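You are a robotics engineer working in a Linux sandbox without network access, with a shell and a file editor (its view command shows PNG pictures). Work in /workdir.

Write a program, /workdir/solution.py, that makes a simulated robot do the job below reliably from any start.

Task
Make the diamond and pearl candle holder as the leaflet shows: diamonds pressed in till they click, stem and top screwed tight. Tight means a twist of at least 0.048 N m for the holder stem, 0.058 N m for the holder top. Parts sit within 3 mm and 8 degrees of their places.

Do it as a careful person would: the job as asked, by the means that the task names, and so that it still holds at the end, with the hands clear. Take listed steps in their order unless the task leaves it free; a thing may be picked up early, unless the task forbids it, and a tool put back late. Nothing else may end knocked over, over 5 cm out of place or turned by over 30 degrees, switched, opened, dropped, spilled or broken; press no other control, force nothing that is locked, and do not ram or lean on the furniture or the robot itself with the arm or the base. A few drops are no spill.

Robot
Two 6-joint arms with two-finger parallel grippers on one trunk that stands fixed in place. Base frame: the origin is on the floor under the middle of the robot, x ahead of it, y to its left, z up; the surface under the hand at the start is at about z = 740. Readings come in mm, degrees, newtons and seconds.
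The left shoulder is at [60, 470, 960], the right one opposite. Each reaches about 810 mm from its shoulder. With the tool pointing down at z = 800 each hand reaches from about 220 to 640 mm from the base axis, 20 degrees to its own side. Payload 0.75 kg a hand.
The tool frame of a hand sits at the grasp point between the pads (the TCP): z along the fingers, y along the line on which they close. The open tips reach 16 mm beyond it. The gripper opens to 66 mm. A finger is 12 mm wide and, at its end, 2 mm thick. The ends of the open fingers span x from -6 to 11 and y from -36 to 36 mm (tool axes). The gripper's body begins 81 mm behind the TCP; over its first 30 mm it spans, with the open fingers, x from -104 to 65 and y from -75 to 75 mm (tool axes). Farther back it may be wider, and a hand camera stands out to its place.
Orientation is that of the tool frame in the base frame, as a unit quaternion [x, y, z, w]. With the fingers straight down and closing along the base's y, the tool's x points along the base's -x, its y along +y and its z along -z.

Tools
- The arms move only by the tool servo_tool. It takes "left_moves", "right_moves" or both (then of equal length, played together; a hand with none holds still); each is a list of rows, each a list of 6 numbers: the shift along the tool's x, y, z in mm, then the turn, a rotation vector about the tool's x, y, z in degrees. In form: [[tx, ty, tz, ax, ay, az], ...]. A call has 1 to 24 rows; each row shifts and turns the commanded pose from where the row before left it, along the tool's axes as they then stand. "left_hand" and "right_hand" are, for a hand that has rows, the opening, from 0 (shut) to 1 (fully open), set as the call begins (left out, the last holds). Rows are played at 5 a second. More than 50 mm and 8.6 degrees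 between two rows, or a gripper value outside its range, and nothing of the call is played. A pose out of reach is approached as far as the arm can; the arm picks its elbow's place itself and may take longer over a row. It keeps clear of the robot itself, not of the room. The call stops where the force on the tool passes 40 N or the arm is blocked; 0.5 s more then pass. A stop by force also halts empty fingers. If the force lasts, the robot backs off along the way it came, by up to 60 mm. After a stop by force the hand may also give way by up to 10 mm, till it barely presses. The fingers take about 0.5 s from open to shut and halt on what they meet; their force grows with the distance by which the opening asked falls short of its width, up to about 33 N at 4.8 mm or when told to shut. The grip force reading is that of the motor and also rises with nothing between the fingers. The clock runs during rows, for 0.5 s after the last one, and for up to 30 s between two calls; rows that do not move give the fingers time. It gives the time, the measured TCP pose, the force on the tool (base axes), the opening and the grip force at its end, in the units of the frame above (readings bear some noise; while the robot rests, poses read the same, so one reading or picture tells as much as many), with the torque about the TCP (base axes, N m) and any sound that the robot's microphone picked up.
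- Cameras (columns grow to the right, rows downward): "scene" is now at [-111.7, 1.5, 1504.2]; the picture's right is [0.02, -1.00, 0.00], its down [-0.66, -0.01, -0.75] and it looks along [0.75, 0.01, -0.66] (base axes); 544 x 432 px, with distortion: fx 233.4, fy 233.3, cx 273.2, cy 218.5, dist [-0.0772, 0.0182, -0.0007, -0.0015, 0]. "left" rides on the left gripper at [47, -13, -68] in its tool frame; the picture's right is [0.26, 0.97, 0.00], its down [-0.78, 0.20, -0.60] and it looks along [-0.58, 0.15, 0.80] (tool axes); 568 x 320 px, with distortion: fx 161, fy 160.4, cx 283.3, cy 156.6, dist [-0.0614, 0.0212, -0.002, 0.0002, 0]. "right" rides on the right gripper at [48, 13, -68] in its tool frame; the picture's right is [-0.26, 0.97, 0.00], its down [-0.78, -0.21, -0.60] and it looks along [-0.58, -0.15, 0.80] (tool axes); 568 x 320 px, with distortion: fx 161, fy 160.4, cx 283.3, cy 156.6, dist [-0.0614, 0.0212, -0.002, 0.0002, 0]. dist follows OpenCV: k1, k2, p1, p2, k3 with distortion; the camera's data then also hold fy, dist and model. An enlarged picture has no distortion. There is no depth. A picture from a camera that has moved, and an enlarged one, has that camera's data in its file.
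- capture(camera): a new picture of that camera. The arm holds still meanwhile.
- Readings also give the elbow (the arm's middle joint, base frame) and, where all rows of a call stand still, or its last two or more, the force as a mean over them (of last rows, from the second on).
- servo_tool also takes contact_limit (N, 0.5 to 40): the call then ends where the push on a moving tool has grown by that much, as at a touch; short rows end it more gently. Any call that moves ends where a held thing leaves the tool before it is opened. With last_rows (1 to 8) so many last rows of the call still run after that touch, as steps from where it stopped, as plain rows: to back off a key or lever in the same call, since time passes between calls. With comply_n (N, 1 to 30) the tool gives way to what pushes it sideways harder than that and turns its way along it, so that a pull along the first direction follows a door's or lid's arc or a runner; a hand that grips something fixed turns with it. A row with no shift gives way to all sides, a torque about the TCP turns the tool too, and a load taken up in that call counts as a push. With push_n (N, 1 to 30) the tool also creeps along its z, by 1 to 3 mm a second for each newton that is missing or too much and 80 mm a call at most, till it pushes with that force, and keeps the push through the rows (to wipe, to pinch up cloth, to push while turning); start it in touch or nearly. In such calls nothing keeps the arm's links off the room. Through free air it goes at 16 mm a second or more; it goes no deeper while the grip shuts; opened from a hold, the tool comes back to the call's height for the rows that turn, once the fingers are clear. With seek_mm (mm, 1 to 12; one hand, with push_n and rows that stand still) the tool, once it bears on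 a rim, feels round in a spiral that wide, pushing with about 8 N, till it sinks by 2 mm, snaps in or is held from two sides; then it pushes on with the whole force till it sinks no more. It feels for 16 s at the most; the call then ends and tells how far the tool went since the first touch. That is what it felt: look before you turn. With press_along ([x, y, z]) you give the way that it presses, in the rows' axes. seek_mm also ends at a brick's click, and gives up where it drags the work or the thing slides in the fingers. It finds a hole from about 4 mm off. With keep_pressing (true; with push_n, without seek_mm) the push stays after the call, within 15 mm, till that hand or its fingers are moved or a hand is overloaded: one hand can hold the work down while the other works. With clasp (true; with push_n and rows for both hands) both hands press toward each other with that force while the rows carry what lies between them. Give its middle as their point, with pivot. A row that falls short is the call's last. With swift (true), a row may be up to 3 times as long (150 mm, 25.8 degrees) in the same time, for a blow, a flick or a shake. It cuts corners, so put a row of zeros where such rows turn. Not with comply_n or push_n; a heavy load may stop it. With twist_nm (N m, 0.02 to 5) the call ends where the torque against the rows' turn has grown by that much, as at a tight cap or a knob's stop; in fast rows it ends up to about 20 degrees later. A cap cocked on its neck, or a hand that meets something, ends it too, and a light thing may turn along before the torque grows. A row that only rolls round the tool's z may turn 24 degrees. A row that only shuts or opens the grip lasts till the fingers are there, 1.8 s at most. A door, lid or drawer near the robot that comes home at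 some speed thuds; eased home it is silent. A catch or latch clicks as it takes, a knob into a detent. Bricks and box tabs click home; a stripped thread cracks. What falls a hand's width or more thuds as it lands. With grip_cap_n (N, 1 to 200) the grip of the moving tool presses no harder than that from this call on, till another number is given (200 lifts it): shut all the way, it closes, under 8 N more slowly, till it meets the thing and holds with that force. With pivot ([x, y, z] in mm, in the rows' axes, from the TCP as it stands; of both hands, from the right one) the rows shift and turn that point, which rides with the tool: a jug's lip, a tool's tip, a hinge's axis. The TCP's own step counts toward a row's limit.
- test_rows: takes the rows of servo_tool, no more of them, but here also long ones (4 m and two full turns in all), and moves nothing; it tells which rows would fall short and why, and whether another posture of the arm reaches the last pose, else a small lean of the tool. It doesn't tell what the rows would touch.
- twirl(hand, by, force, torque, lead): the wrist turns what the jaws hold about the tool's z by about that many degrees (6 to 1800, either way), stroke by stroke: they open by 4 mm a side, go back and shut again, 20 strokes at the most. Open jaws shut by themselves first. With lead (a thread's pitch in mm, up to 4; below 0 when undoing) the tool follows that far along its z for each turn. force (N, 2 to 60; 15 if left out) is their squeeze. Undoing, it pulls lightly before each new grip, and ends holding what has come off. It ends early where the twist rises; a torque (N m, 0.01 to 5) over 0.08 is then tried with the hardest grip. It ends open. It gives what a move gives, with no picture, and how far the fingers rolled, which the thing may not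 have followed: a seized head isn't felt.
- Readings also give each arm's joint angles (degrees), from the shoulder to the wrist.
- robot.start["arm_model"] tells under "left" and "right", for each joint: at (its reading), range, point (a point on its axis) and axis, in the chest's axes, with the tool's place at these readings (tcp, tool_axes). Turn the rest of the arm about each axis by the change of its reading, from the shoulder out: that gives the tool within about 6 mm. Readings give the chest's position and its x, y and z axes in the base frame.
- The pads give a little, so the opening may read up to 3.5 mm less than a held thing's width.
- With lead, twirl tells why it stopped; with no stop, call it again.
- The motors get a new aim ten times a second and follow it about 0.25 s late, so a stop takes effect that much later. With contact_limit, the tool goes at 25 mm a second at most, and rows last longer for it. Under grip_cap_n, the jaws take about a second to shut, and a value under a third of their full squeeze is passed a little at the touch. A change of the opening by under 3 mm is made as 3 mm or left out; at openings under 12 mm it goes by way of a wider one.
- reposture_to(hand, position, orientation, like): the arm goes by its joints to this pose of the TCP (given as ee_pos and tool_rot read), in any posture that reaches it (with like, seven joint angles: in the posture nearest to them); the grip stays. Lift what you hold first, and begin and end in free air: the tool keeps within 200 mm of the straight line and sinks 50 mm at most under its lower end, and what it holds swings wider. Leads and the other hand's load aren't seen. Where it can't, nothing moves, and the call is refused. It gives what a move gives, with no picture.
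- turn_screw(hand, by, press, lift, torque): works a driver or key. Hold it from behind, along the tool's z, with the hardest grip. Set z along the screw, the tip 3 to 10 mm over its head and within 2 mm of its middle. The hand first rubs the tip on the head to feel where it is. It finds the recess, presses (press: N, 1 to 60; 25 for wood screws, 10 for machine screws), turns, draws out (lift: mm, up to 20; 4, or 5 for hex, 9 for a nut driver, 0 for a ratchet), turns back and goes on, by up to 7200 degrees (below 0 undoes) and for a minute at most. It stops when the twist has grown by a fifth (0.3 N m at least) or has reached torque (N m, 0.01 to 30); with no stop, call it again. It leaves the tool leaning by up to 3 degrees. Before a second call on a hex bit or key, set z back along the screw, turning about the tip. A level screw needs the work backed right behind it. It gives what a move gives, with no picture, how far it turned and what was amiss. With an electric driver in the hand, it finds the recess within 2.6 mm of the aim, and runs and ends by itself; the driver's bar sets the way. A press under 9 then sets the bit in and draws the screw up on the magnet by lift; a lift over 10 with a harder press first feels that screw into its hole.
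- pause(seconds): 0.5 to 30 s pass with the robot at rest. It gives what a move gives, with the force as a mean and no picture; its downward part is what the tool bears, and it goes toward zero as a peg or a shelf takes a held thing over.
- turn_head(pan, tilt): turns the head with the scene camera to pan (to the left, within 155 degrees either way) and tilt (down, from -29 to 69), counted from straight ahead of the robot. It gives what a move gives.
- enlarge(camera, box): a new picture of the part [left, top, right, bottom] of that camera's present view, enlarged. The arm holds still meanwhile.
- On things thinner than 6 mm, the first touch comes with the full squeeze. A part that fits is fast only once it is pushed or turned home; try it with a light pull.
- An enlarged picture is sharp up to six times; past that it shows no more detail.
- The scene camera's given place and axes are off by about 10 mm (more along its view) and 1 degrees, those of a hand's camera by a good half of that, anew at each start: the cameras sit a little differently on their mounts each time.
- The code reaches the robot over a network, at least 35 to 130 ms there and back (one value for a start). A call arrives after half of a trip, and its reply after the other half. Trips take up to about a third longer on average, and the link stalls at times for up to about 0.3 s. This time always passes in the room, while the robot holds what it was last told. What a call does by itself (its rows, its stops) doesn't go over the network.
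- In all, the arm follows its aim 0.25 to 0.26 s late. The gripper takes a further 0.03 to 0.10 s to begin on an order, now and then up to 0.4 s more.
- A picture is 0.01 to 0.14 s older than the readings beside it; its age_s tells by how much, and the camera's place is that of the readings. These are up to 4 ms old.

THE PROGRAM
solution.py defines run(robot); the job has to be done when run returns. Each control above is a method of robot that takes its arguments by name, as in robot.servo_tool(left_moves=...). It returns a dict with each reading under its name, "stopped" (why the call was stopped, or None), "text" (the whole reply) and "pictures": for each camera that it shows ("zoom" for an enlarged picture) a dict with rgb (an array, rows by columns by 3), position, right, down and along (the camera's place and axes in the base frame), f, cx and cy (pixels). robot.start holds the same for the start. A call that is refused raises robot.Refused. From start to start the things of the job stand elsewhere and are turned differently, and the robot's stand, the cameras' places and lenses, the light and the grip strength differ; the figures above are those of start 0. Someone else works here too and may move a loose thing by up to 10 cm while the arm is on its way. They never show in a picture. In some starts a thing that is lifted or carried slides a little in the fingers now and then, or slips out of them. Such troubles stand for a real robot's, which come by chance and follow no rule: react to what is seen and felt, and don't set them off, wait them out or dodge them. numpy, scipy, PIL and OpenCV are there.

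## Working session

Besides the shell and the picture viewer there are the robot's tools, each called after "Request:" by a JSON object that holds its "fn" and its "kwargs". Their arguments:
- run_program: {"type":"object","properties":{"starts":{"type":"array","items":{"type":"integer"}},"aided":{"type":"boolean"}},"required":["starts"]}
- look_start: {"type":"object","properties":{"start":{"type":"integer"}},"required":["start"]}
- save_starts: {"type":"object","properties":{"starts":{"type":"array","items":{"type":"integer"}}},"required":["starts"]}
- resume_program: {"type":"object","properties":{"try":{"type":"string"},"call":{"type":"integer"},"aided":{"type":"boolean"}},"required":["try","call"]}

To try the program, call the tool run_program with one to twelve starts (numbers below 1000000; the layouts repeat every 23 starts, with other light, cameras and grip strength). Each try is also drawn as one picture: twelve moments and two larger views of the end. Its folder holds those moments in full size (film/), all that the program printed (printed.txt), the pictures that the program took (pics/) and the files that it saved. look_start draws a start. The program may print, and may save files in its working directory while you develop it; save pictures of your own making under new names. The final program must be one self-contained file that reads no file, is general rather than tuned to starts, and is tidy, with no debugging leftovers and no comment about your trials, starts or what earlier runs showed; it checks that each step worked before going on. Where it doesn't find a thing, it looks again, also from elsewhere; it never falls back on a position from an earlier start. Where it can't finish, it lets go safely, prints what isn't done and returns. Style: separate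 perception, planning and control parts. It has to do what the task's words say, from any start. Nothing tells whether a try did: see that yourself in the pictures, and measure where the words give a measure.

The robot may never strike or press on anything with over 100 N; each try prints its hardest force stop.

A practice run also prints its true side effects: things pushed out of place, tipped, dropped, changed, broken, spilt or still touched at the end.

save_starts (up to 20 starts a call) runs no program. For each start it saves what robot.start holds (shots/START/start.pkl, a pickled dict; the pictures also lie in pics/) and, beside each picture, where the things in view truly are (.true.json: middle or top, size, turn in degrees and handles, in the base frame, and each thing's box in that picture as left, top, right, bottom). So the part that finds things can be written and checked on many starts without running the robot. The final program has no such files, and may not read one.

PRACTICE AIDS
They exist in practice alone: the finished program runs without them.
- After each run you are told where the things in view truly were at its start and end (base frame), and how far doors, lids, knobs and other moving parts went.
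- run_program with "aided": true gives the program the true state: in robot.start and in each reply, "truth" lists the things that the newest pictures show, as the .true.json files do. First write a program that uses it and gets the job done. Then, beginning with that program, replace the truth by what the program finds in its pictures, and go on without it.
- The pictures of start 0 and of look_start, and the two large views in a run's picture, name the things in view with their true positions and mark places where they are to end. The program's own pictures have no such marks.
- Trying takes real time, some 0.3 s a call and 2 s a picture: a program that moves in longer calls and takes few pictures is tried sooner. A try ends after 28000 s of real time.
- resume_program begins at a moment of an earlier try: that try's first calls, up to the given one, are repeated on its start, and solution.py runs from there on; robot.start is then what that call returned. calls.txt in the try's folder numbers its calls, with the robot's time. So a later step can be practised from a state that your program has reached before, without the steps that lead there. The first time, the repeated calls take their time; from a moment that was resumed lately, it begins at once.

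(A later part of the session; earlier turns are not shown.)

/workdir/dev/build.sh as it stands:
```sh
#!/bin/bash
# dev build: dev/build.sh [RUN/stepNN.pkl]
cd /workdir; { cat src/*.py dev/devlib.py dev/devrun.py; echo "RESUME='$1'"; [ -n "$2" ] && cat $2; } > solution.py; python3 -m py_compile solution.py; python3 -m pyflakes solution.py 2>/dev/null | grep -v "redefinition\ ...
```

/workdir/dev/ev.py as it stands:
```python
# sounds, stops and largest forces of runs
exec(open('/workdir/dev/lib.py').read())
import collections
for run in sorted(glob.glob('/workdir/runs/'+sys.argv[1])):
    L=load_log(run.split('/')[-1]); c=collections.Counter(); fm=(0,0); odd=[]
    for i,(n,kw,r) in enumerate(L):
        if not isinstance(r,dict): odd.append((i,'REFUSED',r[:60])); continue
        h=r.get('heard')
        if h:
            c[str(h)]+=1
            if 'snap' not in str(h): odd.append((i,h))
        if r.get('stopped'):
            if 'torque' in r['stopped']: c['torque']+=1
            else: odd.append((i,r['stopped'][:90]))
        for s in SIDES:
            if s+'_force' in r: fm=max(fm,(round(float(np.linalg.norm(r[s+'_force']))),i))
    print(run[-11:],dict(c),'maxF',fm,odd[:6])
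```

```bash
cd /workdir; df -h /workdir; free -m
```

```text
Filesystem      Size  Used Avail Use% Mounted on
/dev/vda        252G   13G   69G  16% /
               total        used        free      shared  buff/cache   available
Mem:            3984         406        3170          13         674        3578
Swap:              0           0           0
```

```bash
cd /workdir; dev/build.sh ""; tail -5 solution.py; wc -l solution.py; cat dev/devrun.py; cat dev/f.sh
```

```text
    else: _J=Job(_R)
    try: _J.run()
    except Exception: P(_tb.format_exc()); raise
    P('END t %.0f cpu %.0f wall %.0f'%(_R.time,_time.process_time()-_t0,_time.time()-_w0),'left',len(_J.to_do()),'unheard',_J.unheard)
RESUME=''
2983 solution.py


# ---------------- development wrapper
import os as _os, io as _io, traceback as _tb
_R=None; _n=[0]; _t0=_time.process_time(); _w0=_time.time()
def P(*a):
    global _out
    if _out is None: _out=open('o.txt','w')
    print('[%d]'%(_R.n+_R.base) if _R else '',*a,file=_out,flush=True)
_NAMES={'holder foot':'holder foot','white pearl':'large white pearl','pink pearl':'large pink pearl','pearl band':'pearl band','candle':'votive candle','diamond':'large diamond','holder stem':'holder stem','holder top':'holder top'}
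_OFF={'holder foot':-9,'diamond':3.6,'candle':-7.6}
def _truth(part,T):
    c=T[:3,3]-T[:3,2]*_OFF.get(part.kind.name,0); o=[t for t in _R.fresh or [] if t['name']==_NAMES[part.kind.name]]
    if not o: return ''
    t=min(o,key=lambda t:np.linalg.norm(np.array(t['centre'])-c))
    return 'err %s truetilt %s'%((c-np.array(t['centre'])).round(1),t['tilt'])+(' yawerr %.0f'%wrap(azimuth_of(T[:3,0])-t['yaw'],60) if part.kind is FOOT else '')
def _draw(name,views,shape,T,T0=None):
    ims=[]
    for v in views:
        im=cv2.resize(v.rgb[...,::-1],None,fx=1,fy=1)
        for U,c in((T0,(0,0,255)),(T,(0,255,0))):
            if U is None: continue
            for u in visible_contour(v,shape,U).pixels[::2]: cv2.circle(im,tuple(np.rint(u*16).astype(int)),10,c,-1,cv2.LINE_AA,4)
        ims.append(im)
    _os.makedirs('fits',exist_ok=True); cv2.imwrite('fits/%04d_%s.jpg'%(_R.n+_R.base,name.split()[0]),np.hstack(ims))
def trace_fit(name,fit,part,views,frame=np.eye(4)):
    T=frame@fit.T
    P(name,'sup %.2f n %d'%(fit.support,fit.count),'at',T[:3,3].round(1),'tilt %.0f'%angle_between(T[:3,2],Z),'moved',(fit.T[:3,3]-part.position).round(1),'%.0f deg'%angle_between(fit.T[:3,2],part.axis),_truth(part,T))
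    _draw(name,views,part.kind.shape,T)
    _os.makedirs('cases',exist_ok=True)
    _dump((name,fit,Part(part.kind,part.T.copy()),views,_J.scene,_R.fresh,[a.held for a in _J.rig.arms]),'cases/%04d_%s.pkl'%(_R.n+_R.base,name.split()[0]),True)
def trace_trouble(t): P('TROUBLE',t,'' if isinstance(t,Trouble) else _tb.format_exc())
def trace_view(v):
    _os.makedirs('fits',exist_ok=True); cv2.imwrite('fits/%04d_map.jpg'%(_R.n+_R.base),v.rgb[...,::-1])
    _os.makedirs('cases',exist_ok=True); _dump((v,_J.scene,_R.whole if v.camera=='scene' else _R.fresh),'cases/%04d_map.pkl'%(_R.n+_R.base),True)
def trace_truth(name,arm,T,point=(0,0,0)):
    P(name,'miss',arm.miss(T,point).round(1),'F',_R.readings[arm.side+'_force'],'gap',arm.gap,_R.readings['stopped'] or '')
def trace_turn(name,arm,reply):
    extra=''
    if _R.truth is not None:
        _R.capture(camera='scene'); t={u['name']:u for u in _R.fresh}; f=t.get('holder foot')
        extra=' '.join('%s %s yaw %.0f t%s'%(k[7:],t[k]['centre'],wrap(t[k]['yaw']-(f['yaw'] if f and k!='holder foot' else 0)),t[k]['tilt']) for k in('holder foot','holder stem','holder top') if k in t and t[k]['centre'][0]<430)
    P(name,arm.pose[:3,3].round(1),'F',reply[arm.side+'_force'],'Mz',reply[arm.side+'_wrist_torque'][2],'gap',arm.gap,(reply['stopped'] or '')[:60],extra)
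def _singletons():
    d={('g',k):v for k,v in globals().items() if isinstance(v,(type,Kind,Stand))and getattr(v,'__module__',None)==Kind.__module__}
    d.update({('seat',i):s for i,s in enumerate(SEATS)}); d['robot']=_R; d['refused']=getattr(_R,'Refused',None) or 'none'; return d
class _Pk(_pickle.Pickler):
    def persistent_id(s,o): return s.ids.get(id(o))
    def reducer_override(s,o):
        if isinstance(o,Search): return (type(None),())
        if isinstance(o,View):
            st={k:v for k,v in o.__dict__.items() if k not in('gray','gradient','grain','sharpness')}
            st['rgb']=None if not s.rgb else ('png',cv2.imencode('.png',o.rgb)[1].tobytes()); return (object.__new__,(View,),st)
        return NotImplemented
class _Un(_pickle.Unpickler):
    def persistent_load(s,k): return _singletons()[k]
def _dump(o,f,rgb=False):
    with open(f,'wb') as h: p=_Pk(h); p.ids={id(v):k for k,v in _singletons().items()}; p.rgb=rgb; p.dump(o)
def trace_step(job):
    if job.attempts: return
    k=len(job.to_do()); P('=== STEP',14-k,job.to_do()[0].name,'t %.0f cpu %.0f wall %.0f'%(_R.time,_time.process_time()-_t0,_time.time()-_w0))
    _dump((job,_R.n+_R.base,_R.readings),'step%02d.pkl'%(14-k))
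class Logged2(Logged):
    base=0; fresh=None; whole=None
    def __getattr__(s,name):
        call=Logged.__getattr__(s,name)
        def f(**kw):
            r=call(**kw)
            if name in('capture','enlarge'): s.fresh=r.get('truth')
            else: s.readings=r
            if name=='capture': s.whole=r.get('truth')
            return r
        return f
_run=run
def run(robot):
    global _R,_J
    _R=Logged2(robot); _R.readings=robot.start
    if RESUME and robot.start.get('time',1)>0:
        _J,_R.base,_=_Un(open('/workdir/runs/'+RESUME,'rb')).load()
    else: _J=Job(_R)
    try: _J.run()
    except Exception: P(_tb.format_exc()); raise
    P('END t %.0f cpu %.0f wall %.0f'%(_R.time,_time.process_time()-_t0,_time.time()-_w0),'left',len(_J.to_do()),'unheard',_J.unheard)
f () 
{ 
    awk -F'[][]' -v a=$2 -v b=$3 '$2>=a && $2<=b' runs/$1/o.txt | grep -v "found\|\] holder" | cut -c1-${4:-190}
}
flt () 
{ 
    grep -v "\] grasp\|shut\|reach reach\|found [^d]\|as pearl\|over miss\|\] holder (" | sed -E 's/ +/ /g; s/truetilt/tt/; s/0 deg //' | cut -c1-135
}
```

Request:
{"fn": "run_program", "kwargs": {"starts": [51,52,53,54,57,58,60,62], "aided": true}}

```text
start 51: the program ran to its end; ended at 1567 s after 833 calls; force stops 0; side effects: none; picture: runs/043_start51/film.png
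truly, at the start (base frame, mm): holder foot middle [527.0, 36.0, 749.0], turned -88.0 degrees; large white pearl middle [514.0, -55.0, 751.0], turned 177.0 degrees; large pink pearl middle [395.0, -278.0, 750.0], turned 127.0 degrees; large white pearl middle [452.0, -327.0, 750.0], turned 86.0 degrees; pearl band middle [537.0, -269.0, 759.0], turned -150.0 degrees; votive candle middle [590.0, -192.0, 779.0], turned 135.0 degrees; large diamond middle [497.0, 351.0, 750.0], turned -9.0 degrees; large diamond middle [465.0, 220.0, 761.0], turned -90.0 degrees; large diamond middle [333.0, 171.0, 750.0], turned 5.0 degrees; large diamond middle [574.0, 340.0, 750.0], turned 53.0 degrees; large diamond middle [515.0, 220.0, 761.0], turned -90.0 degrees; large diamond middle [515.0, 168.0, 761.0], turned -90.0 degrees; holder stem middle [575.0, 220.0, 793.0], turned -90.0 degrees; holder top middle [569.0, -104.0, 776.0], turned -46.0 degrees; diamond stand middle [520.0, 220.0, 747.0], turned -90.0 degrees; pearl stand middle [535.0, -200.0, 750.0], turned -90.0 degrees
truly, at the end (base frame, mm): holder foot middle [347.0, 11.0, 749.0], turned -56.0 degrees; large white pearl middle [347.0, 11.0, 820.0], turned -56.0 degrees; large pink pearl middle [347.0, 11.0, 799.0], turned 160.0 degrees; large white pearl middle [347.0, 11.0, 778.0], turned -32.0 degrees; pearl band middle [346.0, 12.0, 857.0], turned -115.0 degrees; votive candle middle [349.0, 11.0, 878.0], turned 165.0 degrees; large diamond middle [333.0, -16.0, 763.0], turned -167.0 degrees; large diamond middle [378.0, 13.0, 763.0], turned -175.0 degrees; large diamond middle [364.0, -14.0, 763.0], turned 74.0 degrees; large diamond middle [330.0, 37.0, 763.0], turned 23.0 degrees; large diamond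 middle [316.0, 9.0, 763.0], turned -123.0 degrees; large diamond middle [361.0, 39.0, 763.0], turned -133.0 degrees; holder stem middle [347.0, 11.0, 794.0], turned -118.0 degrees; holder top middle [347.0, 11.0, 854.0], turned 19.0 degrees; diamond stand middle [520.0, 221.0, 747.0], turned -90.0 degrees; pearl stand middle [535.0, -200.0, 750.0], turned -90.0 degrees
Trying again: reaching for the holder top: something is in the way
The candle holder is made.

start 52: the program ran to its end; ended at 1548 s after 814 calls; force stops 0; side effects: none; picture: runs/043_start52/film.png
truly, at the start (base frame, mm): holder foot middle [465.0, -73.0, 749.0], turned 36.0 degrees; large white pearl middle [546.0, -278.0, 762.0], turned 90.0 degrees; large pink pearl middle [501.0, -348.0, 762.0], turned 177.0 degrees; large white pearl middle [463.0, -314.0, 762.0], turned 79.0 degrees; pearl band middle [448.0, -452.0, 747.0], turned 158.0 degrees; votive candle middle [523.0, -426.0, 767.0], turned 3.0 degrees; large diamond middle [467.0, 270.0, 750.0], turned -50.0 degrees; large diamond middle [486.0, 17.0, 753.0], turned -74.0 degrees; large diamond middle [609.0, 30.0, 750.0], turned 32.0 degrees; large diamond middle [515.0, 305.0, 750.0], turned 99.0 degrees; large diamond middle [515.0, 120.0, 761.0], turned -90.0 degrees; large diamond middle [590.0, -119.0, 750.0], turned -101.0 degrees; holder stem middle [575.0, 120.0, 793.0], turned -90.0 degrees; holder top middle [575.0, -222.0, 776.0], turned -179.0 degrees; diamond stand middle [520.0, 120.0, 747.0], turned -90.0 degrees; pearl stand middle [535.0, -300.0, 750.0], turned -90.0 degrees
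truly, at the end (base frame, mm): holder foot middle [334.0, -8.0, 749.0], turned 37.0 degrees; large white pearl middle [334.0, -7.0, 820.0], turned 115.0 degrees; large pink pearl middle [334.0, -8.0, 799.0], turned -140.0 degrees; large white pearl middle [334.0, -8.0, 778.0], turned 118.0 degrees; pearl band middle [334.0, -7.0, 857.0], turned -63.0 degrees; votive candle middle [335.0, -6.0, 878.0], turned 150.0 degrees; large diamond middle [338.0, -39.0, 763.0], turned 70.0 degrees; large diamond middle [363.0, -20.0, 763.0], turned -111.0 degrees; large diamond middle [306.0, 4.0, 763.0], turned 29.0 degrees; large diamond middle [359.0, 11.0, 763.0], turned 56.0 degrees; large diamond middle [309.0, -26.0, 763.0], turned -98.0 degrees; large diamond middle [331.0, 23.0, 763.0], turned -179.0 degrees; holder stem middle [334.0, -8.0, 794.0], turned 173.0 degrees; holder top middle [334.0, -8.0, 854.0], turned -130.0 degrees; pearl stand middle [535.0, -300.0, 750.0], turned -90.0 degrees
The candle holder is made.

start 53: the program ran to its end; ended at 1658 s after 857 calls; force stops 0; side effects: none; picture: runs/043_start53/film.png
truly, at the start (base frame, mm): holder foot middle [504.0, -50.0, 749.0], turned -90.0 degrees; large white pearl middle [465.0, -158.0, 762.0], turned 127.0 degrees; large pink pearl middle [520.0, -259.0, 762.0], turned 60.0 degrees; large white pearl middle [452.0, -254.0, 762.0], turned 163.0 degrees; pearl band middle [604.0, -348.0, 759.0], turned -104.0 degrees; votive candle middle [454.0, -396.0, 758.0], turned -179.0 degrees; large diamond middle [438.0, 305.0, 750.0], turned 150.0 degrees; large diamond middle [410.0, 149.0, 753.0], turned -149.0 degrees; large diamond middle [465.0, 118.0, 761.0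], turned -90.0 degrees; large diamond middle [486.0, 312.0, 750.0], turned 67.0 degrees; large diamond middle [515.0, 170.0, 761.0], turned -90.0 degrees; large diamond middle [543.0, 47.0, 750.0], turned 117.0 degrees; holder stem middle [575.0, 170.0, 793.0], turned -90.0 degrees; holder top middle [535.0, -154.0, 776.0], turned 155.0 degrees; diamond stand middle [520.0, 170.0, 747.0], turned -90.0 degrees; pearl stand middle [535.0, -250.0, 750.0], turned -90.0 degrees
truly, at the end (base frame, mm): holder foot middle [346.0, -1.0, 749.0], turned -68.0 degrees; large white pearl middle [345.0, -1.0, 820.0], turned -73.0 degrees; large pink pearl middle [346.0, -1.0, 799.0], turned 88.0 degrees; large white pearl middle [346.0, -1.0, 778.0], turned 151.0 degrees; pearl band middle [346.0, 0.0, 857.0], turned -63.0 degrees; votive candle middle [346.0, 2.0, 878.0], turned -12.0 degrees; large diamond middle [365.0, 23.0, 763.0], turned 61.0 degrees; large diamond middle [358.0, -30.0, 763.0], turned 109.0 degrees; large diamond middle [377.0, -5.0, 763.0], turned -115.0 degrees; large diamond middle [327.0, -26.0, 763.0], turned 162.0 degrees; large diamond middle [315.0, 3.0, 763.0], turned -127.0 degrees; large diamond middle [334.0, 28.0, 763.0], turned -125.0 degrees; holder stem middle [346.0, -1.0, 794.0], turned -126.0 degrees; holder top middle [346.0, -1.0, 854.0], turned -140.0 degrees; pearl stand middle [535.0, -250.0, 750.0], turned -90.0 degrees
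Trying again: moving the right arm: stopped in row 4 (right hand): the held thing left the tool; the commanded pose is now the measured one
The candle holder is made.

start 54: the program ran to its end; ended at 1691 s after 866 calls; force stops 0; side effects: none; picture: runs/043_start54/film.png
truly, at the start (base frame, mm): holder foot middle [512.0, -13.0, 749.0], turned 90.0 degrees; large white pearl middle [647.0, -191.0, 750.0], turned -86.0 degrees; large pink pearl middle [508.0, -303.0, 762.0], turned -15.0 degrees; large white pearl middle [600.0, -383.0, 750.0], turned 141.0 degrees; pearl band middle [443.0, -361.0, 754.0], turned -73.0 degrees; votive candle middle [516.0, -408.0, 767.0], turned 157.0 degrees; large diamond middle [602.0, 287.0, 750.0], turned -83.0 degrees; large diamond middle [407.0, 227.0, 749.0], turned 176.0 degrees; large diamond middle [613.0, 156.0, 753.0], turned -30.0 degrees; large diamond middle [494.0, 314.0, 750.0], turned -156.0 degrees; large diamond middle [454.0, 67.0, 753.0], turned -92.0 degrees; large diamond middle [595.0, 40.0, 750.0], turned 103.0 degrees; holder stem middle [575.0, 170.0, 793.0], turned -90.0 degrees; holder top middle [570.0, -152.0, 776.0], turned -44.0 degrees; diamond stand middle [520.0, 170.0, 747.0], turned -90.0 degrees; pearl stand middle [535.0, -250.0, 750.0], turned -90.0 degrees
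truly, at the end (base frame, mm): holder foot middle [349.0, -9.0, 749.0], turned 93.0 degrees; large pink pearl middle [348.0, -10.0, 799.0], turned -52.0 degrees; large white pearl middle [348.0, -10.0, 778.0], turned -147.0 degrees; pearl band middle [348.0, -10.0, 857.0], turned -55.0 degrees; votive candle middle [348.0, -8.0, 878.0], turned 139.0 degrees; large diamond middle [321.0, 5.0, 763.0], turned 50.0 degrees; large diamond middle [350.0, -40.0, 763.0], turned -57.0 degrees; large diamond middle [347.0, 21.0, 763.0], turned -172.0 degrees; large diamond middle [323.0, -26.0, 763.0], turned 172.0 degrees; large diamond middle [376.0, -24.0, 763.0], turned -104.0 degrees; large diamond middle [375.0, 7.0, 763.0], turned 75.0 degrees; holder stem middle [349.0, -9.0, 794.0], turned -133.0 degrees; holder top middle [349.0, -9.0, 854.0], turned 16.0 degrees; pearl stand middle [535.0, -250.0, 750.0], turned -90.0 degrees; diamond stand middle [519.0, 170.0, 747.0], turned -90.0 degrees
The candle holder is made.

start 57: the program ran to its end; ended at 1460 s after 758 calls; force stops 0; side effects: none; picture: runs/043_start57/film.png
truly, at the start (base frame, mm): holder foot middle [463.0, 159.0, 749.0], turned 106.0 degrees; large white pearl middle [451.0, -18.0, 762.0], turned -53.0 degrees; large pink pearl middle [469.0, -225.0, 750.0], turned 172.0 degrees; large white pearl middle [525.0, -195.0, 762.0], turned 36.0 degrees; pearl band middle [436.0, -143.0, 759.0], turned -28.0 degrees; votive candle middle [605.0, -226.0, 767.0], turned 61.0 degrees; large diamond middle [326.0, 367.0, 750.0], turned 24.0 degrees; large diamond middle [411.0, 330.0, 753.0], turned 180.0 degrees; large diamond middle [465.0, 268.0, 761.0], turned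 -90.0 degrees; large diamond middle [504.0, 436.0, 750.0], turned 54.0 degrees; large diamond middle [515.0, 320.0, 761.0], turned -90.0 degrees; large diamond middle [515.0, 268.0, 761.0], turned -90.0 degrees; holder stem middle [575.0, 320.0, 793.0], turned -90.0 degrees; holder top middle [552.0, 26.0, 763.0], turned -148.0 degrees; diamond stand middle [520.0, 320.0, 747.0], turned -90.0 degrees; pearl stand middle [535.0, -100.0, 750.0], turned -90.0 degrees
truly, at the end (base frame, mm): holder foot middle [337.0, 7.0, 749.0], turned 90.0 degrees; large white pearl middle [337.0, 6.0, 778.0], turned -43.0 degrees; large pink pearl middle [338.0, 6.0, 799.0], turned -170.0 degrees; large white pearl middle [338.0, 7.0, 820.0], turned 42.0 degrees; pearl band middle [336.0, 6.0, 857.0], turned 9.0 degrees; votive candle middle [339.0, 5.0, 878.0], turned 96.0 degrees; large diamond middle [364.0, -8.0, 763.0], turned 67.0 degrees; large diamond middle [337.0, -24.0, 763.0], turned -120.0 degrees; large diamond middle [310.0, -9.0, 763.0], turned 165.0 degrees; large diamond middle [364.0, 23.0, 763.0], turned 53.0 degrees; large diamond middle [310.0, 22.0, 763.0], turned 82.0 degrees; large diamond middle [337.0, 38.0, 763.0], turned -117.0 degrees; holder stem middle [337.0, 7.0, 794.0], turned -91.0 degrees; holder top middle [337.0, 7.0, 854.0], turned 143.0 degrees; diamond stand middle [518.0, 320.0, 747.0], turned -90.0 degrees
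The candle holder is made.

start 58: the program ran to its end; ended at 1574 s after 842 calls; force stops 0; side effects: none; picture: runs/043_start58/film.png
truly, at the start (base frame, mm): holder foot middle [534.0, 18.0, 749.0], turned -158.0 degrees; large white pearl middle [632.0, -184.0, 762.0], turned -9.0 degrees; large pink pearl middle [612.0, -328.0, 750.0], turned -150.0 degrees; large white pearl middle [531.0, -251.0, 762.0], turned -112.0 degrees; pearl band middle [551.0, -358.0, 747.0], turned -95.0 degrees; votive candle middle [451.0, -340.0, 758.0], turned 6.0 degrees; large diamond middle [519.0, 352.0, 750.0], turned 168.0 degrees; large diamond middle [499.0, 118.0, 750.0], turned -153.0 degrees; large diamond middle [341.0, 136.0, 750.0], turned 103.0 degrees; large diamond middle [604.0, 340.0, 749.0], turned -13.0 degrees; large diamond middle [515.0, 220.0, 761.0], turned -90.0 degrees; large diamond middle [551.0, 119.0, 750.0], turned 61.0 degrees; holder stem middle [575.0, 220.0, 793.0], turned -90.0 degrees; holder top middle [577.0, -105.0, 776.0], turned -21.0 degrees; diamond stand middle [520.0, 220.0, 747.0], turned -90.0 degrees; pearl stand middle [534.0, -186.0, 750.0], turned -88.0 degrees
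truly, at the end (base frame, mm): holder foot middle [346.0, 4.0, 749.0], turned -164.0 degrees; large white pearl middle [347.0, 3.0, 820.0], turned 60.0 degrees; large pink pearl middle [346.0, 4.0, 799.0], turned -103.0 degrees; large white pearl middle [346.0, 4.0, 778.0], turned -137.0 degrees; pearl band middle [347.0, 4.0, 857.0], turned -65.0 degrees; votive candle middle [345.0, 6.0, 878.0], turned -1.0 degrees; large diamond middle [316.0, -5.0, 763.0], turned 77.0 degrees; large diamond middle [339.0, -26.0, 763.0], turned 168.0 degrees; large diamond middle [368.0, -17.0, 763.0], turned 49.0 degrees; large diamond middle [353.0, 34.0, 763.0], turned -37.0 degrees; large diamond middle [376.0, 13.0, 763.0], turned -149.0 degrees; large diamond middle [323.0, 26.0, 763.0], turned 40.0 degrees; holder stem middle [346.0, 4.0, 794.0], turned -117.0 degrees; holder top middle [346.0, 4.0, 854.0], turned 5.0 degrees; diamond stand middle [520.0, 221.0, 747.0], turned -90.0 degrees; pearl stand middle [534.0, -186.0, 750.0], turned -88.0 degrees
Trying again: reaching for the holder top: something is in the way
The candle holder is made.

start 60: the program ran to its end; ended at 1555 s after 858 calls; force stops 0; side effects: none; picture: runs/043_start60/film.png
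truly, at the start (base frame, mm): holder foot middle [446.0, 65.0, 749.0], turned -57.0 degrees; large white pearl middle [500.0, -124.0, 762.0], turned -152.0 degrees; large pink pearl middle [442.0, -293.0, 750.0], turned -128.0 degrees; large white pearl middle [466.0, -242.0, 762.0], turned 5.0 degrees; pearl band middle [551.0, -215.0, 759.0], turned 94.0 degrees; votive candle middle [539.0, -282.0, 767.0], turned 8.0 degrees; large diamond middle [492.0, 360.0, 754.0], turned 91.0 degrees; large diamond middle [465.0, 270.0, 761.0], turned -90.0 degrees; large diamond middle [465.0, 218.0, 761.0], turned -90.0 degrees; large diamond middle [633.0, 296.0, 750.0], turned -171.0 degrees; large diamond middle [528.0, 175.0, 750.0], turned -85.0 degrees; holder stem middle [575.0, 270.0, 793.0], turned -90.0 degrees; holder top middle [577.0, -19.0, 764.0], turned 103.0 degrees; diamond stand middle [520.0, 270.0, 747.0], turned -90.0 degrees; pearl stand middle [525.0, -147.0, 750.0], turned -90.0 degrees
truly, at the end (base frame, mm): holder foot middle [335.0, -8.0, 749.0], turned -82.0 degrees; large white pearl middle [335.0, -8.0, 820.0], turned -128.0 degrees; large white pearl middle [336.0, -8.0, 778.0], turned 5.0 degrees; pearl band middle [335.0, -9.0, 857.0], turned 133.0 degrees; votive candle middle [335.0, -7.0, 878.0], turned 175.0 degrees; large diamond middle [311.0, -27.0, 763.0], turned 171.0 degrees; large diamond middle [340.0, -39.0, 763.0], turned -76.0 degrees; large diamond middle [364.0, -20.0, 763.0], turned -130.0 degrees; large diamond middle [331.0, 22.0, 763.0], turned 179.0 degrees; large diamond middle [306.0, 3.0, 763.0], turned 54.0 degrees; large diamond middle [360.0, 11.0, 763.0], turned 51.0 degrees; holder stem middle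 [335.0, -8.0, 794.0], turned 25.0 degrees; holder top middle [335.0, -8.0, 854.0], turned 171.0 degrees; diamond stand middle [520.0, 270.0, 747.0], turned -90.0 degrees
Trying again: the holder stem does not go into its place
Trying again: reaching for the holder top: something is in the way
The candle holder is made.

start 62: the program ran to its end; ended at 1702 s after 922 calls; force stops 0; side effects: none; picture: runs/043_start62/film.png
truly, at the start (base frame, mm): holder foot middle [568.0, -83.0, 749.0], turned 57.0 degrees; large white pearl middle [538.0, -212.0, 762.0], turned -141.0 degrees; large pink pearl middle [482.0, -447.0, 750.0], turned -85.0 degrees; large white pearl middle [559.0, -311.0, 762.0], turned -125.0 degrees; pearl band middle [487.0, -378.0, 756.0], turned -161.0 degrees; votive candle middle [611.0, -452.0, 767.0], turned -165.0 degrees; large diamond middle [460.0, 130.0, 754.0], turned -162.0 degrees; large diamond middle [515.0, 120.0, 761.0], turned -90.0 degrees; large diamond middle [426.0, 86.0, 750.0], turned 63.0 degrees; large diamond middle [580.0, 290.0, 750.0], turned -21.0 degrees; holder stem middle [625.0, 120.0, 793.0], turned -90.0 degrees; holder top middle [615.0, -213.0, 776.0], turned -68.0 degrees; pearl stand middle [583.0, -298.0, 750.0], turned -93.0 degrees; diamond stand middle [570.0, 120.0, 747.0], turned -90.0 degrees
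truly, at the end (base frame, mm): holder foot middle [345.0, 0.0, 749.0], turned -64.0 degrees; large white pearl middle [345.0, 0.0, 778.0], turned 110.0 degrees; large pink pearl middle [344.0, 0.0, 799.0], turned -167.0 degrees; pearl band middle [345.0, 0.0, 857.0], turned 38.0 degrees; votive candle middle [345.0, 0.0, 878.0], turned -81.0 degrees; large diamond middle [327.0, -26.0, 763.0], turned -163.0 degrees; large diamond middle [331.0, 28.0, 763.0], turned 176.0 degrees; large diamond middle [314.0, 2.0, 763.0], turned -30.0 degrees; large diamond middle [362.0, 26.0, 763.0], turned -31.0 degrees; large diamond middle [376.0, -2.0, 763.0], turned 118.0 degrees; large diamond middle [358.0, -28.0, 763.0], turned 74.0 degrees; holder stem middle [345.0, 0.0, 794.0], turned 29.0 degrees; holder top middle [345.0, 0.0, 854.0], turned 34.0 degrees; pearl stand middle [584.0, -298.0, 750.0], turned -93.0 degrees
Trying again: moving the left arm: stopped in row 4 (left hand): the held thing left the tool; the commanded pose is now the measured one
Trying again: the holder stem does not go into its place
Trying again: the holder stem does not go into its place
While clearing the hands: putting the holder stem down: something is in the way
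The candle holder is made.
```

```bash
cd /workdir; grep -H "TROUBLE\|END" runs/043_start*/o.txt | cut -c1-220; python3 dev/ev.py 'runs/043_*' 2>&1 | cut -c1-200 | tail -60
```

```text
runs/043_start51/o.txt:[642] TROUBLE reaching for the holder top: something is in the way 
runs/043_start51/o.txt:[833] END t 1567 cpu 277 wall 2102 left 0 unheard 0
runs/043_start52/o.txt:[814] END t 1548 cpu 281 wall 2132 left 0 unheard 0
runs/043_start53/o.txt:[793] TROUBLE moving the right arm: stopped in row 4 (right hand): the held thing left the tool; the commanded pose is now the measured one 
runs/043_start53/o.txt:[857] END t 1658 cpu 339 wall 2320 left 0 unheard 0
runs/043_start54/o.txt:[866] END t 1690 cpu 325 wall 2262 left 0 unheard 0
runs/043_start57/o.txt:[758] END t 1460 cpu 272 wall 2007 left 0 unheard 0
runs/043_start58/o.txt:[696] TROUBLE reaching for the holder top: something is in the way 
runs/043_start58/o.txt:[842] END t 1574 cpu 304 wall 2156 left 0 unheard 0
runs/043_start60/o.txt:[429] TROUBLE the holder stem does not go into its place 
runs/043_start60/o.txt:[665] TROUBLE reaching for the holder top: something is in the way 
runs/043_start60/o.txt:[858] END t 1555 cpu 292 wall 2127 left 0 unheard 0
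runs/043_start62/o.txt:[159] TROUBLE moving the left arm: stopped in row 4 (left hand): the held thing left the tool; the commanded pose is now the measured one 
runs/043_start62/o.txt:[436] TROUBLE the holder stem does not go into its place 
runs/043_start62/o.txt:[482] TROUBLE the holder stem does not go into its place 
runs/043_start62/o.txt:[492] TROUBLE putting the holder stem down: something is in the way 
runs/043_start62/o.txt:[922] END t 1702 cpu 316 wall 2346 left 0 unheard 0
```

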